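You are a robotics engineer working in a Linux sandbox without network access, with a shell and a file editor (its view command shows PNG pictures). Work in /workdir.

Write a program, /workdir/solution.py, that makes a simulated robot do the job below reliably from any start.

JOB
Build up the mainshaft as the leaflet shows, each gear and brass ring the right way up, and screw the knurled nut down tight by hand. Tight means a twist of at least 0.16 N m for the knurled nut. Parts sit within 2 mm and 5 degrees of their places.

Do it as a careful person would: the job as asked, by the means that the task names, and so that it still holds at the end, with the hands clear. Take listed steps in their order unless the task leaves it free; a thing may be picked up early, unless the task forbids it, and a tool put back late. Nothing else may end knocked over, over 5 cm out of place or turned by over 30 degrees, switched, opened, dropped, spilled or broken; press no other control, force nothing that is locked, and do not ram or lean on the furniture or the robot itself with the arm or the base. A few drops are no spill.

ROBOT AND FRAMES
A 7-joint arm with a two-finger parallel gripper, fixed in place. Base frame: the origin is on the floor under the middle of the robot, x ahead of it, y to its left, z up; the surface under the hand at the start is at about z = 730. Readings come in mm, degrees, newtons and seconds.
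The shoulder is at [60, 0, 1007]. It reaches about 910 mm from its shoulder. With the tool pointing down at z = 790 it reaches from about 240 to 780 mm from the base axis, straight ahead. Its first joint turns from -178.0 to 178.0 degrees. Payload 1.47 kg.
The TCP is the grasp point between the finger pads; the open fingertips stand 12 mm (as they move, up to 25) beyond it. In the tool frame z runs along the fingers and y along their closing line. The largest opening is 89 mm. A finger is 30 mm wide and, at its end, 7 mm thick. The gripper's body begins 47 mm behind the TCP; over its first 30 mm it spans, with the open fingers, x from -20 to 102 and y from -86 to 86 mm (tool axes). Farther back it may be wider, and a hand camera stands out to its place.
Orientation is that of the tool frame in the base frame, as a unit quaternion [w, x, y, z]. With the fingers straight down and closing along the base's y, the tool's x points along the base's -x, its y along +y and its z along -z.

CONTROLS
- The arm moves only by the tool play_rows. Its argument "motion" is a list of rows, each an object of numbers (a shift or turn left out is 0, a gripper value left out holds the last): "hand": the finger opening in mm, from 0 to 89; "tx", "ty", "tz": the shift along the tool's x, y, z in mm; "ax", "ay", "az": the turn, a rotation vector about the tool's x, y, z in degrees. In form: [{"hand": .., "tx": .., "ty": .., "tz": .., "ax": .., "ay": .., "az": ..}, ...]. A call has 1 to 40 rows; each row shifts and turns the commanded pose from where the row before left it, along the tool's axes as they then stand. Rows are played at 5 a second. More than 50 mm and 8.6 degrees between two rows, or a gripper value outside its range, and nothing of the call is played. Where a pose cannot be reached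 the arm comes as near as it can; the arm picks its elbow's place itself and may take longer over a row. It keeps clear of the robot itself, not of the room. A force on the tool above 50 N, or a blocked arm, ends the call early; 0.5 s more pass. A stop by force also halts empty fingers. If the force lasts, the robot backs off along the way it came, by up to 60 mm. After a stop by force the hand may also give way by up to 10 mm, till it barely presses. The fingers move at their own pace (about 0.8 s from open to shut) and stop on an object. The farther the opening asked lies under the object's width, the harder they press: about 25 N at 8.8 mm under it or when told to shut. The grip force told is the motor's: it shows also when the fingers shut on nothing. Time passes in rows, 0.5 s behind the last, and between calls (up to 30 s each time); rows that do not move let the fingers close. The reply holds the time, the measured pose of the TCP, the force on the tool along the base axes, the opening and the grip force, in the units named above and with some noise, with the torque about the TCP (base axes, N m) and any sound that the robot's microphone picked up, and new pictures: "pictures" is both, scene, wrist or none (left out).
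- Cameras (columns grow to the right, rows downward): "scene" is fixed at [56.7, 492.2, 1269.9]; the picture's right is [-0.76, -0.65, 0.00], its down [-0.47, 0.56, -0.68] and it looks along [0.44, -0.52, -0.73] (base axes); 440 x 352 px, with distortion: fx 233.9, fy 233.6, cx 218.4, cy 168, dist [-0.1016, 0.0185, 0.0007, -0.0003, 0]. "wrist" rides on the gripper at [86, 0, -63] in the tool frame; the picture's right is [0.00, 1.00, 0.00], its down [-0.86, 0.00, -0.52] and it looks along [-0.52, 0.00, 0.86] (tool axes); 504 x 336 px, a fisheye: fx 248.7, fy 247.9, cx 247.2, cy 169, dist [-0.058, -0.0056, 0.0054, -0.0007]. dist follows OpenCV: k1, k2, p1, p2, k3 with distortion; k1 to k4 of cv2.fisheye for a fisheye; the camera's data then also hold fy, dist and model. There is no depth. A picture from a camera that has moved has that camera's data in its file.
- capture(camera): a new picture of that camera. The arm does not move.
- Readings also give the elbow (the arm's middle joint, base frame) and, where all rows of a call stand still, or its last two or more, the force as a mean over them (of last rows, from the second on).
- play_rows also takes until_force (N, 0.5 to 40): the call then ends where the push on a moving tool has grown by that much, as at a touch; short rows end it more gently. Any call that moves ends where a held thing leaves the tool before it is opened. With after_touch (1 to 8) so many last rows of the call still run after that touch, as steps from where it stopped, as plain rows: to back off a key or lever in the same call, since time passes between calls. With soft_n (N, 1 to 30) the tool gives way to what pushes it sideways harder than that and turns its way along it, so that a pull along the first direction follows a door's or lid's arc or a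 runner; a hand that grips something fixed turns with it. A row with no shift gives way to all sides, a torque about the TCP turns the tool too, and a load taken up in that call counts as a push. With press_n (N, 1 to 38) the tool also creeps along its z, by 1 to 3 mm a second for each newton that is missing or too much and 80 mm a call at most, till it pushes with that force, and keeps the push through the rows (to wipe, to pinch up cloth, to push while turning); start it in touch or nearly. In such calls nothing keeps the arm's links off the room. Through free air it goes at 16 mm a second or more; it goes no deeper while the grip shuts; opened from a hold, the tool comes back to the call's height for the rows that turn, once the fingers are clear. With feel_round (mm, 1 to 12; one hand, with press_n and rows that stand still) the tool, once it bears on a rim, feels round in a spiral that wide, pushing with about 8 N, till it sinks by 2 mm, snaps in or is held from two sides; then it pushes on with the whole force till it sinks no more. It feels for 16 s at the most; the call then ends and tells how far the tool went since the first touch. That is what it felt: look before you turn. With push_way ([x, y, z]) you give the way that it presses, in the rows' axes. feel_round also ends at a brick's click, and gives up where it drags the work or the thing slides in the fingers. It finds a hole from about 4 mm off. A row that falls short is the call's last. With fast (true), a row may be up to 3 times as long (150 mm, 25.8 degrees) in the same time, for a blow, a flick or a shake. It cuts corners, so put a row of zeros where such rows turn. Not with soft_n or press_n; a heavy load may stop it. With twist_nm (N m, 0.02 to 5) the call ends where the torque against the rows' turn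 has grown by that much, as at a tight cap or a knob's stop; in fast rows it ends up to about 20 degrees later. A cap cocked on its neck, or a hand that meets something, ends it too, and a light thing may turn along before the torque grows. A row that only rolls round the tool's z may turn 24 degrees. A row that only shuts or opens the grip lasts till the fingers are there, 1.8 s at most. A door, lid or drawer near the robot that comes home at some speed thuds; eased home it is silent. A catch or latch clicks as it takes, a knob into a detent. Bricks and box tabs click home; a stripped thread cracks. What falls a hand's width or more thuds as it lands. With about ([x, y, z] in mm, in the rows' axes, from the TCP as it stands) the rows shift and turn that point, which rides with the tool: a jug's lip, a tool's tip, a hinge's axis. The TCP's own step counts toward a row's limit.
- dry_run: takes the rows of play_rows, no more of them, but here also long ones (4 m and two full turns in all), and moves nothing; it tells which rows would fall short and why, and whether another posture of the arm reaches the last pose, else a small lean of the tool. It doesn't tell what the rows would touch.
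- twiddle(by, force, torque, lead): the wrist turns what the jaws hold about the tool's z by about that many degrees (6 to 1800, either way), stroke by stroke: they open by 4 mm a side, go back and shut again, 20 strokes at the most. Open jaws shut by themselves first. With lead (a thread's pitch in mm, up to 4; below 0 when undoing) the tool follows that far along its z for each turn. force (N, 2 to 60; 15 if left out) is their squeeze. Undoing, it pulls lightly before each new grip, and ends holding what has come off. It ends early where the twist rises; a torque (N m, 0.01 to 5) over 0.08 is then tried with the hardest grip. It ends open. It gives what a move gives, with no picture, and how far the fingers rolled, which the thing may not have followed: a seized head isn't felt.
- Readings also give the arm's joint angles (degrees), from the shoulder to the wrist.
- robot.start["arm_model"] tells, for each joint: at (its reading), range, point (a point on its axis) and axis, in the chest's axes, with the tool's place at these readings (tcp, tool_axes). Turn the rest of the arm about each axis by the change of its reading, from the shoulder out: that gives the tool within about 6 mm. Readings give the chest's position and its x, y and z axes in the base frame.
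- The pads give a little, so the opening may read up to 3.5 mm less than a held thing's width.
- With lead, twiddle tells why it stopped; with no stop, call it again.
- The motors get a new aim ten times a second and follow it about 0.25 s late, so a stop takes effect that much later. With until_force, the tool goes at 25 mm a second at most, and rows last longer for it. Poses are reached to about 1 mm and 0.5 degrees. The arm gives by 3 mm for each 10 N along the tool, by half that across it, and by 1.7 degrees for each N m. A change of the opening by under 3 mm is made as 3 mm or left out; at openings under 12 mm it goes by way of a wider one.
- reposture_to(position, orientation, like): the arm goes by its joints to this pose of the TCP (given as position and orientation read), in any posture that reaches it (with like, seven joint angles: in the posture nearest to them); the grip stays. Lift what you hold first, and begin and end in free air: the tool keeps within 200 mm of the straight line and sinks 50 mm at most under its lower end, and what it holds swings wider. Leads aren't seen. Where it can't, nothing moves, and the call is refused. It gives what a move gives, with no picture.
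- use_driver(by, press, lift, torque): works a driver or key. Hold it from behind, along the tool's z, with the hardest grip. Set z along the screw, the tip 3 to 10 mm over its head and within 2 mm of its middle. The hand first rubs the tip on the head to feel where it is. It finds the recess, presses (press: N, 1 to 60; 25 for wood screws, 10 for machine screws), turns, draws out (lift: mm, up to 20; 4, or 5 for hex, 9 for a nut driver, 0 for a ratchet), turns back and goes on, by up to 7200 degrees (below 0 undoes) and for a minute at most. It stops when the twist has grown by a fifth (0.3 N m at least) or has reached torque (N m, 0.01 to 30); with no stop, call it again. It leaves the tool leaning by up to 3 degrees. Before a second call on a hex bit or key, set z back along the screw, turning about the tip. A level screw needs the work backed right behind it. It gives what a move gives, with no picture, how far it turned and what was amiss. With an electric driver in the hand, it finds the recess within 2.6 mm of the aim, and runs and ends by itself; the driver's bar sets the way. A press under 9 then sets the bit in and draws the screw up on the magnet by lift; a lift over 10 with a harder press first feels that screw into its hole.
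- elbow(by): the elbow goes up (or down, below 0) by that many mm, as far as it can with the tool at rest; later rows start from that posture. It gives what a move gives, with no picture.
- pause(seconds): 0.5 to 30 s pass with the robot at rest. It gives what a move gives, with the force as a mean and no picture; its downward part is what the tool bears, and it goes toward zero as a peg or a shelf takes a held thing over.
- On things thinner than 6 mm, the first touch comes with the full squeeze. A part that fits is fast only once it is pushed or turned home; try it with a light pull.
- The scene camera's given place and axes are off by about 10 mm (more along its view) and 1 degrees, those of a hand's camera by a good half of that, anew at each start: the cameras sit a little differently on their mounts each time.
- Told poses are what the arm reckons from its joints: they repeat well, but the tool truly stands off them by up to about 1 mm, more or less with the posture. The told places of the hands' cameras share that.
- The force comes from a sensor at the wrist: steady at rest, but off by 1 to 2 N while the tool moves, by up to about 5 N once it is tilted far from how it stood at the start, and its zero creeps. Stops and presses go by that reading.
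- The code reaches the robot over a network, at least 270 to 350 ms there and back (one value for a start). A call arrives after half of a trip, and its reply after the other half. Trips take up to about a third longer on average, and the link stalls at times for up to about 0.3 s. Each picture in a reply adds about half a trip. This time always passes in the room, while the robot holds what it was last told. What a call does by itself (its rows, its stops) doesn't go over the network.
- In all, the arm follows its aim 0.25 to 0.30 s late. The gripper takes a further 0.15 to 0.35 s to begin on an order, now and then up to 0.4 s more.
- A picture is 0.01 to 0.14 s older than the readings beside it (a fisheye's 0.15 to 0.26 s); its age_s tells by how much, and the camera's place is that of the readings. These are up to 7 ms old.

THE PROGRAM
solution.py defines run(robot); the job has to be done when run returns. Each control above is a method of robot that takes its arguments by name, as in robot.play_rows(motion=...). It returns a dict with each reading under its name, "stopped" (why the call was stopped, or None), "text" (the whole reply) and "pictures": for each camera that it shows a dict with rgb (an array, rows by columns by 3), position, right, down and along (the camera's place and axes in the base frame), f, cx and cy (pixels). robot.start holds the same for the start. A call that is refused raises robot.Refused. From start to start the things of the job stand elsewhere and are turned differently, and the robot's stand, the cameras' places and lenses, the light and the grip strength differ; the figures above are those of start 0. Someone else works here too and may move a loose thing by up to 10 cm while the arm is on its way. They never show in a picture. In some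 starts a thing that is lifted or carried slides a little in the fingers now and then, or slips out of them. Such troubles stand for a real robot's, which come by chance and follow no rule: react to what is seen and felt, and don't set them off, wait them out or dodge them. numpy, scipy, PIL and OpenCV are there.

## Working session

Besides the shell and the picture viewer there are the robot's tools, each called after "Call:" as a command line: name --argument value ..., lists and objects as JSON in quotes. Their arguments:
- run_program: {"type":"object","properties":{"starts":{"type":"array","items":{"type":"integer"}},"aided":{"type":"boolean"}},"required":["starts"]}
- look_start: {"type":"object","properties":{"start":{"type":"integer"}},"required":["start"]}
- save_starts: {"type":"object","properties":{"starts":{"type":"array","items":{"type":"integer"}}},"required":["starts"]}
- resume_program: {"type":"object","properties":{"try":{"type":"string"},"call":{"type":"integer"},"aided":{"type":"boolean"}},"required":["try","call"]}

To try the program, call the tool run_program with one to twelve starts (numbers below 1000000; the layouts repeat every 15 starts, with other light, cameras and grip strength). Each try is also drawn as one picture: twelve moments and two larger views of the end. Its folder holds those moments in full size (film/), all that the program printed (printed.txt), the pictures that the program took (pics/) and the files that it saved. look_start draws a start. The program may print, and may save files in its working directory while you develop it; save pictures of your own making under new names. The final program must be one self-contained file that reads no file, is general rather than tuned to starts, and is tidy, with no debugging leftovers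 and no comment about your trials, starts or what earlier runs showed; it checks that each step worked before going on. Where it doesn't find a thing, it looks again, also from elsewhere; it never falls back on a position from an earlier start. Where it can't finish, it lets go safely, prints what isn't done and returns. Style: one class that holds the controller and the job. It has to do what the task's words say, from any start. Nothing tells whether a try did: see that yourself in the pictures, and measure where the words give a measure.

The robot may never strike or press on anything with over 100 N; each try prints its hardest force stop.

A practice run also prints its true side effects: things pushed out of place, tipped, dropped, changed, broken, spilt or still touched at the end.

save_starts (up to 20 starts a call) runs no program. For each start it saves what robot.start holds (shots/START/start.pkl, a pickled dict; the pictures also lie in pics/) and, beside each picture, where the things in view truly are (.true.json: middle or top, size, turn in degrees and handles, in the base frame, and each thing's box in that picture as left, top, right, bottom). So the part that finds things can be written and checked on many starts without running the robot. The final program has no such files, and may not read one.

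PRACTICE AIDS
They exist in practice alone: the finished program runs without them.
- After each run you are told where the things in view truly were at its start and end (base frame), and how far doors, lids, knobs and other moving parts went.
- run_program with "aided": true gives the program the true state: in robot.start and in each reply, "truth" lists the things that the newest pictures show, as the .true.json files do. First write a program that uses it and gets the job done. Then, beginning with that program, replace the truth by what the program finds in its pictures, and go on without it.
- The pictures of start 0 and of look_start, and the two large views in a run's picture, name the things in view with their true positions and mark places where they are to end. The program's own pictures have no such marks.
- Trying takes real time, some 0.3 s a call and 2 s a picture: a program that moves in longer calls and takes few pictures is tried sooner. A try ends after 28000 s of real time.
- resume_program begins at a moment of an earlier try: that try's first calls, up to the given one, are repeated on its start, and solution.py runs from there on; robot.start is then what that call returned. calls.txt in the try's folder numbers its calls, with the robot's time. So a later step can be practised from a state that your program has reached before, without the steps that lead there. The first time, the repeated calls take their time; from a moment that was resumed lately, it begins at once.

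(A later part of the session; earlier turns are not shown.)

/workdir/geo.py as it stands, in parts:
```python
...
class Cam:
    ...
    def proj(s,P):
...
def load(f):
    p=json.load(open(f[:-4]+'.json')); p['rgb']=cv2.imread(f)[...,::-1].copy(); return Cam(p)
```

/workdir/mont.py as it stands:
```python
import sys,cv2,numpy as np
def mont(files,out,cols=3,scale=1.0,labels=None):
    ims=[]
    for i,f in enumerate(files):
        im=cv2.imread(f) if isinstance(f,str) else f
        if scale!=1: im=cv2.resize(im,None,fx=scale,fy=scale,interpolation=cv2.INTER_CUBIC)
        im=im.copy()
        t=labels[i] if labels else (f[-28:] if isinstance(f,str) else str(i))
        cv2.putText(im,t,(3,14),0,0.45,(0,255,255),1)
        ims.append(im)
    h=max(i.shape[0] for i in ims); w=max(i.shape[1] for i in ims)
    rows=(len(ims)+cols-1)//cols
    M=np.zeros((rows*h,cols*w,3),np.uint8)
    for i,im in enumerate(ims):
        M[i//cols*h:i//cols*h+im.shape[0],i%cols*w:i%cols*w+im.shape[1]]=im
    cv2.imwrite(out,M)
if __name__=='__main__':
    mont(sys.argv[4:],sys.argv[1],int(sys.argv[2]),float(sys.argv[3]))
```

Call:
run_program --starts '[0]'

```text
start 0: the program ran to its end; ended at 88 s after 62 calls; force stops 0; side effects: none; picture: runs/007_start0/film.png
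truly, at the start (base frame, mm): mainshaft middle [480.0, 235.0, 815.0], turned -90.0 degrees; gear sleeve middle [363.0, 462.0, 749.0], turned -115.0 degrees; white-marked gear middle [542.0, 476.0, 748.0], turned 8.0 degrees; baulk ring middle [440.0, 490.0, 750.0], turned -90.0 degrees; splined hub middle [279.0, 422.0, 740.0], turned -162.0 degrees; shift collar middle [645.0, 358.0, 738.0], turned 133.0 degrees; baulk ring middle [440.0, 582.0, 750.0], turned -90.0 degrees; gear sleeve middle [405.0, 413.0, 749.0], turned 162.0 degrees; yellow-marked gear middle [538.0, 398.0, 748.0], turned -90.0 degrees; gear spacer middle [342.0, 545.0, 751.0], turned -90.0 degrees; gear sleeve middle [351.0, 24.0, 749.0], turned -61.0 degrees; red-marked gear middle [532.0, -4.0, 748.0], turned -77.0 degrees; baulk ring middle [440.0, -20.0, 750.0], turned -90.0 degrees; splined hub middle [315.0, 129.0, 740.0], turned -89.0 degrees; shift collar middle [569.0, -168.0, 744.0], turned 94.0 degrees; baulk ring middle [440.0, -112.0, 750.0], turned -90.0 degrees
truly, at the end (base frame, mm): mainshaft middle [480.0, 235.0, 815.0], turned -90.0 degrees; gear sleeve middle [363.0, 462.0, 749.0], turned -115.0 degrees; white-marked gear middle [542.0, 476.0, 748.0], turned 8.0 degrees; baulk ring middle [440.0, 490.0, 750.0], turned -90.0 degrees; splined hub middle [279.0, 422.0, 740.0], turned -162.0 degrees; shift collar middle [645.0, 358.0, 738.0], turned 133.0 degrees; baulk ring middle [440.0, 582.0, 750.0], turned -90.0 degrees; gear sleeve middle [405.0, 413.0, 749.0], turned 162.0 degrees; yellow-marked gear middle [538.0, 398.0, 748.0], turned -90.0 degrees; gear spacer middle [342.0, 545.0, 751.0], turned -90.0 degrees; gear sleeve middle [351.0, 24.0, 749.0], turned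 -61.0 degrees; red-marked gear middle [532.0, -4.0, 748.0], turned -77.0 degrees; baulk ring middle [440.0, -20.0, 750.0], turned -90.0 degrees; splined hub middle [315.0, 129.0, 740.0], turned -89.0 degrees; shift collar middle [569.0, -168.0, 744.0], turned 94.0 degrees; baulk ring middle [440.0, -112.0, 750.0], turned -90.0 degrees
.4] err [-0.2  0.4 -1.4] [28.1, -20.0, 9.7, 150.7, -42.5, 26.5, -107.2]
z [ 4.2  0.  -4.5] [ 4.   0.5 -5.4] err [-0.2  0.5 -0.9] [28.1, -20.0, 9.7, 150.7, -42.5, 26.5, -107.2]
z [ 4.2  0.  -5. ] [ 3.9  0.3 -6.4] err [-0.3  0.3 -1.4] [28.0, -19.9, 9.8, 150.8, -42.7, 26.3, -107.0]
z [ 4.2  0.  -5.5] [ 3.9  0.3 -6.3] err [-0.3  0.3 -0.8] [28.0, -19.9, 9.7, 150.8, -42.7, 26.3, -107.0]
z [ 4.2  0.  -6. ] [ 3.9  0.3 -7.2] err [-0.3  0.3 -1.2] [27.9, -19.7, 9.8, 150.8, -43.0, 26.2, -106.8]
z [ 4.2  0.  -6.5] [ 3.9  0.3 -7.2] err [-0.3  0.3 -0.7] [27.9, -19.7, 9.8, 150.8, -42.9, 26.2, -106.8]
z [ 4.2  0.  -7. ] [ 3.7  0.3 -8.3] err [-0.5  0.3 -1.3] [27.8, -19.6, 9.9, 150.9, -43.2, 26.0, -106.6]
z3 [  4.2   0.  -10. ] [  3.9   0.3 -10.3] err [-0.3  0.3 -0.3] [27.6, -19.4, 10.0, 151.0, -43.6, 25.7, -106.1]
z3 [  4.2   0.  -13. ] [  3.8   0.4 -13.4] err [-0.4  0.4 -0.4] [27.2, -19.0, 10.3, 151.1, -44.3, 25.3, -105.4]
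z3 [  4.2   0.  -16. ] [  3.8   0.2 -16.4] err [-0.4  0.2 -0.4] [26.8, -18.6, 10.5, 151.3, -45.1, 24.8, -104.6]
z3 [  4.2   0.  -19. ] [  3.6   0.3 -19.5] err [-0.6  0.3 -0.5] [26.4, -18.2, 10.8, 151.4, -45.9, 24.4, -103.8]
z3 [  4.2   0.  -22. ] [  3.7   0.3 -22.8] err [-0.5  0.3 -0.8] [26.1, -17.8, 11.0, 151.5, -46.7, 23.9, -103.1]
z3 [  4.2   0.  -25. ] [  3.7   0.1 -25.7] err [-0.5  0.1 -0.7] [25.7, -17.4, 11.2, 151.6, -47.5, 23.5, -102.3]
slow [  4.2   0.  -25. ] [  3.   -0.3 -25.9] err [-1.2 -0.3 -0.9] [25.7, -17.5, 11.2, 151.8, -47.5, 23.5, -102.3]
slow [  4.2   0.  -25. ] [  3.3  -0.2 -25.5] err [-0.9 -0.2 -0.5] [25.8, -17.5, 11.2, 151.7, -47.4, 23.5, -102.4]
slow [  4.2   0.  -25. ] [  3.5   0.  -25.6] err [-0.7  0.  -0.6] [25.7, -17.4, 11.2, 151.7, -47.5, 23.5, -102.3]
slow [  4.2   0.  -25. ] [  2.9  -0.5 -25.9] err [-1.3 -0.5 -0.9] [25.7, -17.6, 11.2, 151.8, -47.5, 23.5, -102.3]
slow [  4.2   0.  -25. ] [  2.9   0.  -25.9] err [-1.3  0.  -0.9] [25.8, -17.5, 11.2, 151.8, -47.5, 23.5, -102.2]
slow [  4.2   0.  -25. ] [  2.9   0.  -25.8] err [-1.3  0.  -0.8] [25.8, -17.5, 11.2, 151.8, -47.5, 23.5, -102.2]
uf [  4.2   0.  -25. ] [  2.8  -0.1 -25.5] err [-1.4 -0.1 -0.5] [25.8, -17.6, 11.2, 151.8, -47.4, 23.5, -102.3]
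uf [  4.2   0.  -25. ] [  2.8  -0.2 -25.6] err [-1.4 -0.2 -0.6] [25.8, -17.6, 11.2, 151.8, -47.5, 23.5, -102.3]
uf [  4.2   0.  -25. ] [  2.7  -0.4 -25.5] err [-1.5 -0.4 -0.5] [25.8, -17.6, 11.1, 151.8, -47.4, 23.5, -102.4]
uf [  4.2   0.  -25. ] [  2.8  -0.3 -25.5] err [-1.4 -0.3 -0.5] [25.8, -17.6, 11.1, 151.8, -47.4, 23.5, -102.3]
```

```bash
cd /workdir; cut -c1-150 runs/007_start0/printed.txt | head -32
```

```text
back from [5, 0, 0] [0. 0. 0.] [ 0.7 -0.2 -0.2] err [ 0.7 -0.2 -0.2] [28.8, -21.2, 9.6, 151.0, -41.1, 27.4, -108.3]
back from [-5, 0, 0] [0. 0. 0.] [ 0.3  0.  -0.3] err [ 0.3  0.  -0.3] [28.8, -21.2, 9.6, 151.0, -41.1, 27.5, -108.3]
back from [0, 5, 0] [0. 0. 0.] [ 0.1 -0.2 -0.1] err [ 0.1 -0.2 -0.1] [28.9, -21.3, 9.5, 151.0, -41.1, 27.5, -108.4]
back from [0, -5, 0] [0. 0. 0.] [ 0.6 -0.1  0.1] err [ 0.6 -0.1  0.1] [28.8, -21.2, 9.5, 150.9, -41.1, 27.5, -108.3]
back from [0, 0, 5] [0. 0. 0.] [0.4 0.2 0.4] err [0.4 0.2 0.4] [28.9, -21.3, 9.5, 150.9, -41.1, 27.5, -108.4]
back from [0, 0, -5] [0. 0. 0.] [ 0.4  0.  -0.3] err [ 0.4  0.  -0.3] [28.8, -21.2, 9.5, 151.0, -41.2, 27.4, -108.3]
back from [5, 0, 0] [0. 0. 0.] [ 0.5 -0.1 -0.2] err [ 0.5 -0.1 -0.2] [28.8, -21.2, 9.5, 151.0, -41.2, 27.4, -108.3]
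back from [-5, 0, 0] [0. 0. 0.] [0.4 0.  0.1] err [0.4 0.  0.1] [28.9, -21.2, 9.5, 151.0, -41.1, 27.5, -108.3]
back from [0, 5, 0] [0. 0. 0.] [0.2 0.3 0.1] err [0.2 0.3 0.1] [28.9, -21.2, 9.5, 150.9, -41.1, 27.5, -108.3]
back from [0, -5, 0] [0. 0. 0.] [0.3 0.4 0. ] err [0.3 0.4 0. ] [28.9, -21.2, 9.5, 150.9, -41.2, 27.5, -108.2]
back from [0, 0, 5] [0. 0. 0.] [ 0.4 -0.1 -0.4] err [ 0.4 -0.1 -0.4] [28.8, -21.1, 9.5, 151.0, -41.3, 27.4, -108.1]
back from [0, 0, -5] [0. 0. 0.] [ 0.3  0.1 -0.3] err [ 0.3  0.1 -0.3] [29.0, -21.2, 9.4, 151.0, -41.1, 27.5, -108.3]
still [0. 0. 0.] [ 0.3  0.1 -0.3] err [ 0.3  0.1 -0.3] [28.9, -21.2, 9.4, 151.0, -41.2, 27.5, -108.3]
still [0. 0. 0.] [ 0.3  0.1 -0.3] err [ 0.3  0.1 -0.3] [28.9, -21.2, 9.4, 151.0, -41.2, 27.5, -108.3]
still [0. 0. 0.] [ 0.3  0.1 -0.3] err [ 0.3  0.1 -0.3] [28.9, -21.2, 9.4, 151.0, -41.2, 27.5, -108.3]
still [0. 0. 0.] [ 0.3  0.1 -0.3] err [ 0.3  0.1 -0.3] [28.9, -21.2, 9.4, 151.0, -41.2, 27.5, -108.3]
x [0.3 0.  0. ] [ 0.3  0.1 -0.3] err [ 0.   0.1 -0.3] [28.9, -21.2, 9.4, 151.0, -41.2, 27.5, -108.3]
x [0.6 0.  0. ] [ 0.3  0.1 -0.3] err [-0.3  0.1 -0.3] [28.9, -21.2, 9.4, 151.0, -41.2, 27.5, -108.3]
x [0.9 0.  0. ] [ 1.1  0.7 -0.1] err [ 0.2  0.7 -0.1] [28.9, -21.0, 9.5, 150.8, -41.3, 27.5, -108.2]
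x [1.2 0.  0. ] [ 1.6 -0.3 -0.3] err [ 0.4 -0.3 -0.3] [28.8, -21.0, 9.4, 150.8, -41.3, 27.4, -108.3]
x [1.5 0.  0. ] [ 1.6 -0.3 -0.2] err [ 0.1 -0.3 -0.2] [28.8, -21.0, 9.4, 150.8, -41.3, 27.4, -108.3]
x [1.8 0.  0. ] [ 1.6 -0.2 -0.2] err [-0.2 -0.2 -0.2] [28.8, -21.0, 9.4, 150.8, -41.3, 27.4, -108.3]
x [2.1 0.  0. ] [ 1.6 -0.2 -0.2] err [-0.5 -0.2 -0.2] [28.8, -21.0, 9.4, 150.8, -41.3, 27.4, -108.3]
x [2.4 0.  0. ] [ 2.4  0.6 -0.1] err [-0.   0.6 -0.1] [28.8, -20.8, 9.4, 150.6, -41.4, 27.4, -108.2]
x [2.7 0.  0. ] [ 2.3  0.6 -0.2] err [-0.4  0.6 -0.2] [28.8, -20.8, 9.4, 150.6, -41.4, 27.4, -108.2]
x [3. 0. 0.] [ 3.1 -0.4 -0.4] err [ 0.1 -0.4 -0.4] [28.7, -20.8, 9.3, 150.6, -41.4, 27.3, -108.4]
x [3.3 0.  0. ] [ 3.1 -0.4 -0.4] err [-0.2 -0.4 -0.4] [28.7, -20.8, 9.3, 150.6, -41.4, 27.3, -108.4]
x [3.6 0.  0. ] [ 3.8  0.3 -1.4] err [ 0.2  0.3 -1.4] [28.5, -20.4, 9.4, 150.5, -41.7, 27.1, -108.1]
x [3.9 0.  0. ] [ 3.7  0.3 -1.2] err [-0.2  0.3 -1.2] [28.6, -20.5, 9.4, 150.5, -41.7, 27.1, -108.1]
x [4.2 0.  0. ] [ 3.7  0.3 -1.3] err [-0.5  0.3 -1.3] [28.6, -20.5, 9.4, 150.5, -41.7, 27.1, -108.1]
z [ 4.2  0.  -0.5] [ 3.7  0.3 -1.3] err [-0.5  0.3 -0.8] [28.6, -20.5, 9.4, 150.5, -41.7, 27.1, -108.1]
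z [ 4.2  0.  -1. ] [ 4.6 -0.3 -2.4] err [ 0.4 -0.3 -1.4] [28.4, -20.3, 9.4, 150.6, -41.9, 26.8, -108.0]
```

```bash
cd /workdir; cat > t1.py <<'E'
from geo import *
from mont import mont
ims=[]
xs=np.arange(-500,1100,5.); ys=np.arange(-1000,1000,5.)
G=np.stack(np.meshgrid(xs,ys,indexing='ij'),-1); G=np.concatenate([G,np.full(G.shape[:2]+(1,),730.)],-1)
for i in range(15):
    tot=np.zeros(G.shape[:2],bool); out=np.zeros(G.shape,np.uint8)
    for c in ('wrist','scene'):
        C=load(f'shots/{i}/pics/000_{c}.png'); uv=C.proj(G).astype(np.float32)
        d=(G-C.p); cosang=d@C.R[2]/np.linalg.norm(d,axis=-1)
        im=cv2.remap(cv2.GaussianBlur(C.rgb,(0,0),1),uv[...,0],uv[...,1],cv2.INTER_LINEAR); im[cosang<0.55]=0
        L=np.log(im.astype(float)+4); a=L[...,1]-L[...,0]; b=L[...,1]-L[...,2]
        g=(a>0.04)&(a+b>0.17)&(b>-0.03)&(im.sum(-1)>90)
        tot|=g; m=im.sum(-1)>0; out[m]=im[m]
        print(i,c,np.round([np.median(a[g]),np.median(b[g])],2),end=' ')
    print()
    m=cv2.morphologyEx(tot.astype(np.uint8),cv2.MORPH_OPEN,np.ones((5,5),np.uint8))
    cs,_=cv2.findContours(m,cv2.RETR_LIST,cv2.CHAIN_APPROX_NONE)
    out=np.ascontiguousarray(out[...,::-1]); cv2.drawContours(out,cs,-1,(0,0,255),1)
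    for r in (240,830): cv2.circle(out,(200,112),r//5,(255,255,0),1)
    ims.append(out[::-1,::-1])
mont(ims,'v/a.png',5,1)
E
python3 t1.py
```

```text
0 wrist [0.17 0.06] 0 scene [0.17 0.02] 
1 wrist [0.14 0.13] 1 scene [0.14 0.1 ] 
2 wrist [0.12 0.15] 2 scene [0.07 0.19] 
3 wrist [0.1  0.11] 3 scene [0.12 0.09] 
4 wrist [0.14 0.12] 4 scene [0.14 0.1 ] 
5 wrist [0.11 0.13] 5 scene [0.13 0.12] 
6 wrist [0.09 0.14] 6 scene [0.07 0.18] 
7 wrist [0.08 0.2 ] 7 scene [0.05 0.25] 
8 wrist [0.14 0.14] 8 scene [0.13 0.12] 
9 wrist [0.13 0.11] 9 scene [0.15 0.07] 
10 wrist [0.13 0.13] 10 scene [0.13 0.08] 
11 wrist [0.13 0.13] 11 scene [0.09 0.14] 
12 wrist [0.12 0.18] 12 scene [0.1  0.18] 
13 wrist [0.06 0.16] 13 scene [0.09 0.14] 
14 wrist [0.13 0.17] 14 scene [0.05 0.23] 
```

View /workdir/v/a.png

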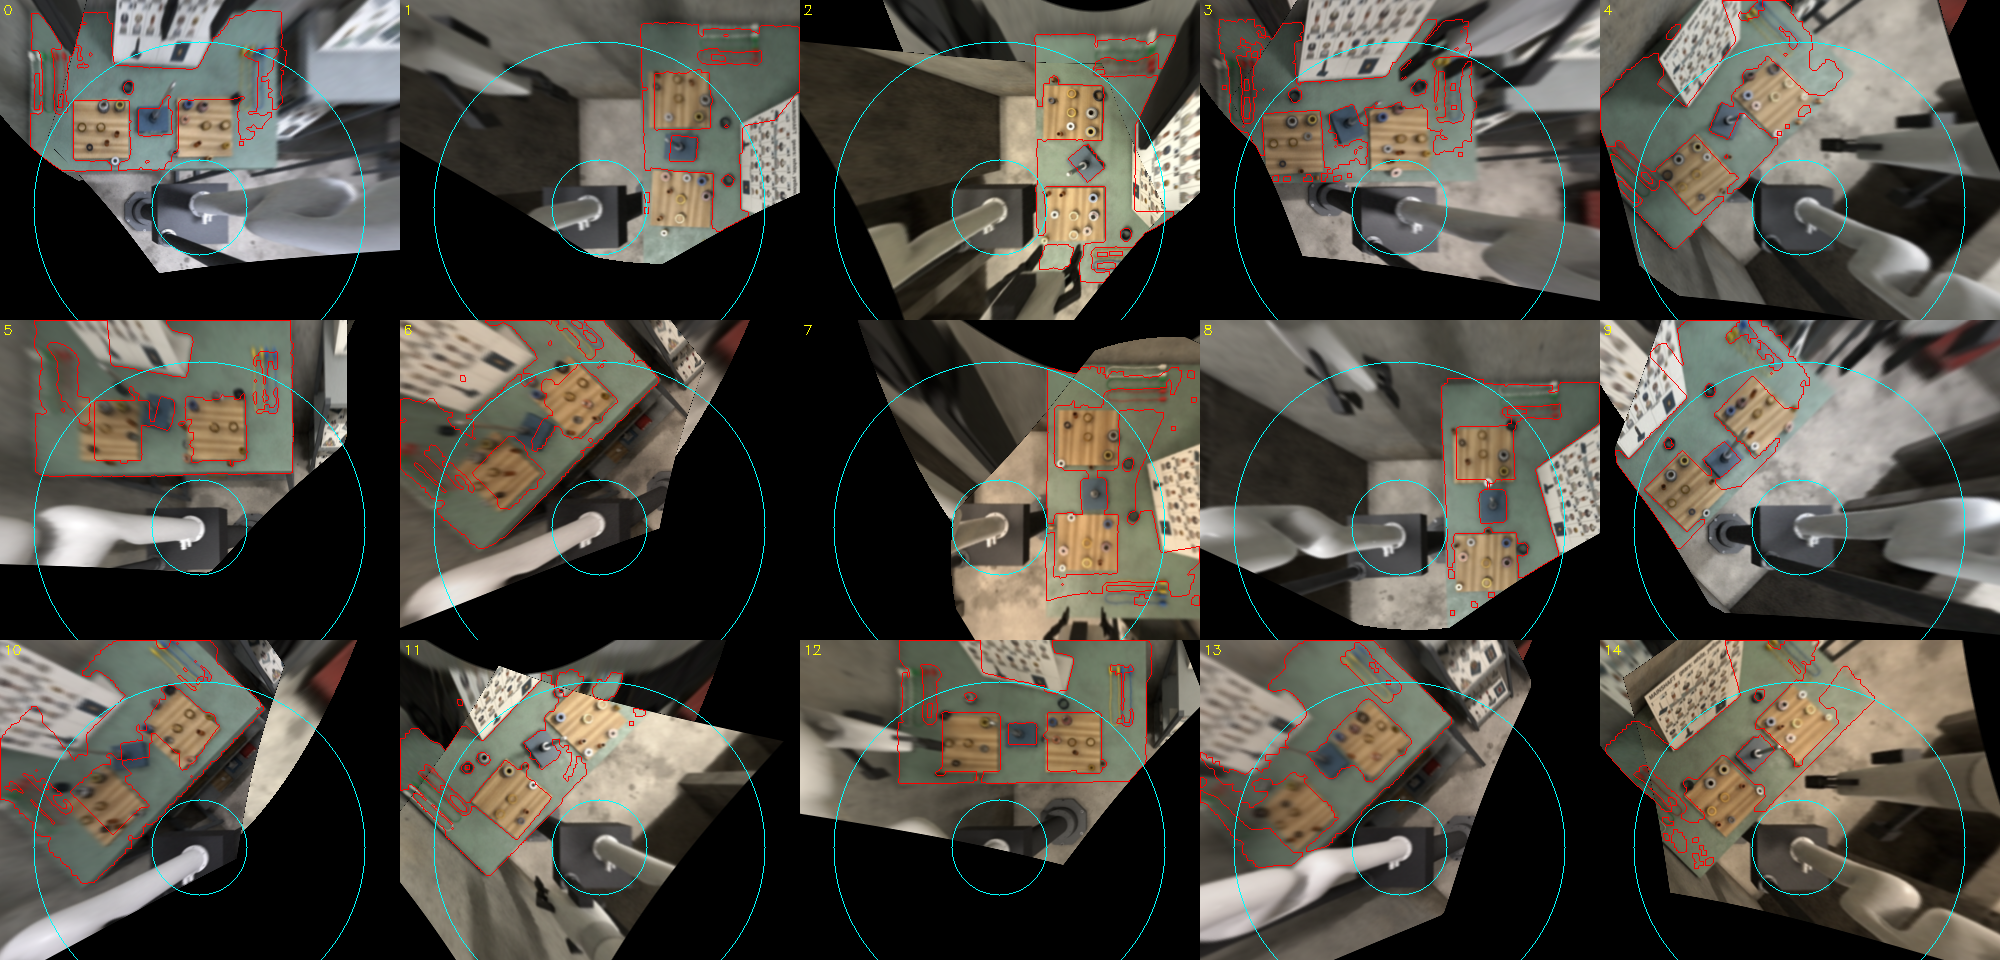

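```bash
cd /workdir; mkdir -p src; cat > src/a_head.py <<'E'
import math
from types import SimpleNamespace as Record

import cv2
import numpy as np
from scipy import ndimage
from scipy.spatial.transform import Rotation

UP = np.array([0.0, 0.0, 1.0])
SHOULDER = np.array([60.0, 0.0, 1007.0])
TABLE = 730.0


def unit(v):
    v = np.asarray(v, float)
    return v / (np.linalg.norm(v, axis=-1, keepdims=True) + 1e-12)


def turn(axis, degrees):
    return Rotation.from_rotvec(unit(axis) * math.radians(degrees)).as_matrix()


def hand_frame(yaw, lean):
    """Tool axes with the camera looking towards `yaw` and the fingers leaning that way."""
    return turn(UP, yaw) @ turn([0, 1, 0], -lean) @ np.diag([-1.0, 1.0, -1.0])


def bearing(p):
    return math.degrees(math.atan2(p[1] - SHOULDER[1], p[0] - SHOULDER[0]))


def radius(p):
    return math.hypot(p[0] - SHOULDER[0], p[1] - SHOULDER[1])


def project(view, points):
    """Pixels of base-frame points in a picture."""
    c = (points - view.eye) @ view.axes.T
    k = view.dist
    if view.fisheye:
        r = np.hypot(c[..., 0], c[..., 1]) + 1e-9
        t = np.arctan2(r, c[..., 2])
        s = t * t
        gain = t * (1 + s * (k[0] + s * (k[1] + s * (k[2] + s * k[3])))) / r
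        x, y = c[..., 0] * gain, c[..., 1] * gain
    else:
        depth = np.maximum(c[..., 2], 1e-3)
        a, b = c[..., 0] / depth, c[..., 1] / depth
        s = np.minimum(a * a + b * b, 4.0)
        gain = 1 + s * (k[0] + s * (k[1] + s * k[4]))
        x = a * gain + 2 * k[2] * a * b + k[3] * (s + 2 * a * a)
        y = b * gain + k[2] * (s + 2 * b * b) + 2 * k[3] * a * b
    return np.stack([x, y], -1) * view.focal + view.middle
E
cat > c1.py <<'E'
import pickle
class J:
    def __init__(s,robot):
        s.robot=robot; s.note(robot.start); s.log=[]
    def note(s,d):
        s.d=d; s.p=np.array(d['position'],float); w,x,y,z=d['orientation']; s.R=Rotation.from_quat([x,y,z,w]).as_matrix(); return d
    def play(s,rows,**k):
        while len(rows)>40:
            s.note(s.robot.play_rows(motion=rows[:40])); rows=rows[40:]
        return s.note(s.robot.play_rows(motion=rows,**k))
    def rows(s,poses):
        out=[]; p,R=s.p,s.R
        for p1,R1 in poses:
            t=R.T@(p1-p); a=Rotation.from_matrix(R.T@R1).as_rotvec(degrees=True)
            out.append(dict(zip(('tx','ty','tz','ax','ay','az'),map(float,np.r_[t,a])))); p,R=p1,R1
        return out
    @staticmethod
    def polar(p,R):
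        yaw=math.degrees(math.atan2(-R[0,1],R[1,1])); az=bearing(p)
        return np.array([radius(p),az,p[2],(yaw-az)%360-360]),Rotation.from_matrix(turn(UP,-yaw)@R)
    def arc(s,p0,R0,p1,R1):
        a,A=s.polar(p0,R0); b,Bq=s.polar(p1,R1); rv=(A.inv()*Bq).as_rotvec(); d=b-a
        n=int(max(np.linalg.norm([d[0],math.radians(d[1])*max(a[0],b[0]),d[2]])/45,math.hypot(d[1]+d[3],np.degrees(np.linalg.norm(rv)))/8))+1
        out=[]
        for i in range(1,n+1):
            r,az,z,rho=a+d*i/n
            out.append((np.array([60+r*math.cos(math.radians(az)),r*math.sin(math.radians(az)),z]),turn(UP,az+rho)@(A*Rotation.from_rotvec(rv*i/n)).as_matrix()))
        return out
    def travel(s,p,R,**k):
        return s.play(s.rows(s.arc(s.p,s.R,p,R))+[{'tx':0}],**k)
    def keep(s,tag):
        d=s.d; s.log.append(dict(tag=tag,p=s.p,R=s.R,w=d['grip_width'],pic=d['pictures']['wrist'],q=d['joint angles'],truth=d.get('truth')))
        print(tag,s.p,d['joint angles'],d['stopped'])
    def look(s,eye,rho,lean,tag):
        eye=np.array(eye,float); R=hand_frame(bearing(eye)+rho,lean); p=eye-R@[86,0,-63]
        s.travel(p,R,pictures='wrist'); s.keep(tag)
def run(robot):
    j=J(robot); T=robot.start['truth']
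    sh=np.array(T[0]['centre']); rings=[np.array(t['centre']) for t in T if t['name']=='baulk ring']
    A,Bc=rings[0],rings[2]; u=unit((A-Bc)*[1,1,0]); v=np.cross(u,UP); v*=np.sign(v@(sh-SHOULDER)); mid=(A+Bc)/2
    j.travel(j.p+[0,0,30],j.R)
    e=sh*[1,1,0]; e=SHOULDER*[1,1,0]+unit(e-SHOULDER*[1,1,0])*min(radius(e),520)
    j.look(e+[0,0,1230],-180,-25,'over')
    pts=[(-330,-90),(-110,-90),(110,-90),(330,-90),(330,130),(110,130),(-110,130),(-330,130)]
    for k,(a,b) in enumerate(pts):
        e=(mid+a*u+b*v)*[1,1,0]; r=np.clip(radius(e),370,660); e=SHOULDER*[1,1,0]+unit(e-SHOULDER*[1,1,0])*r
        j.look(e+[0,0,1060],-180,-25,'s%d'%k)
        if k==1:
            for w in (65,40,15,89):
                j.play([{'hand':w}]); j.play([{'tx':0}],pictures='wrist'); j.keep('w%d'%w)
    pickle.dump(j.log,open('log.pkl','wb'))
E
cat src/a_head.py c1.py > solution.py
```

```text
(no output)
```

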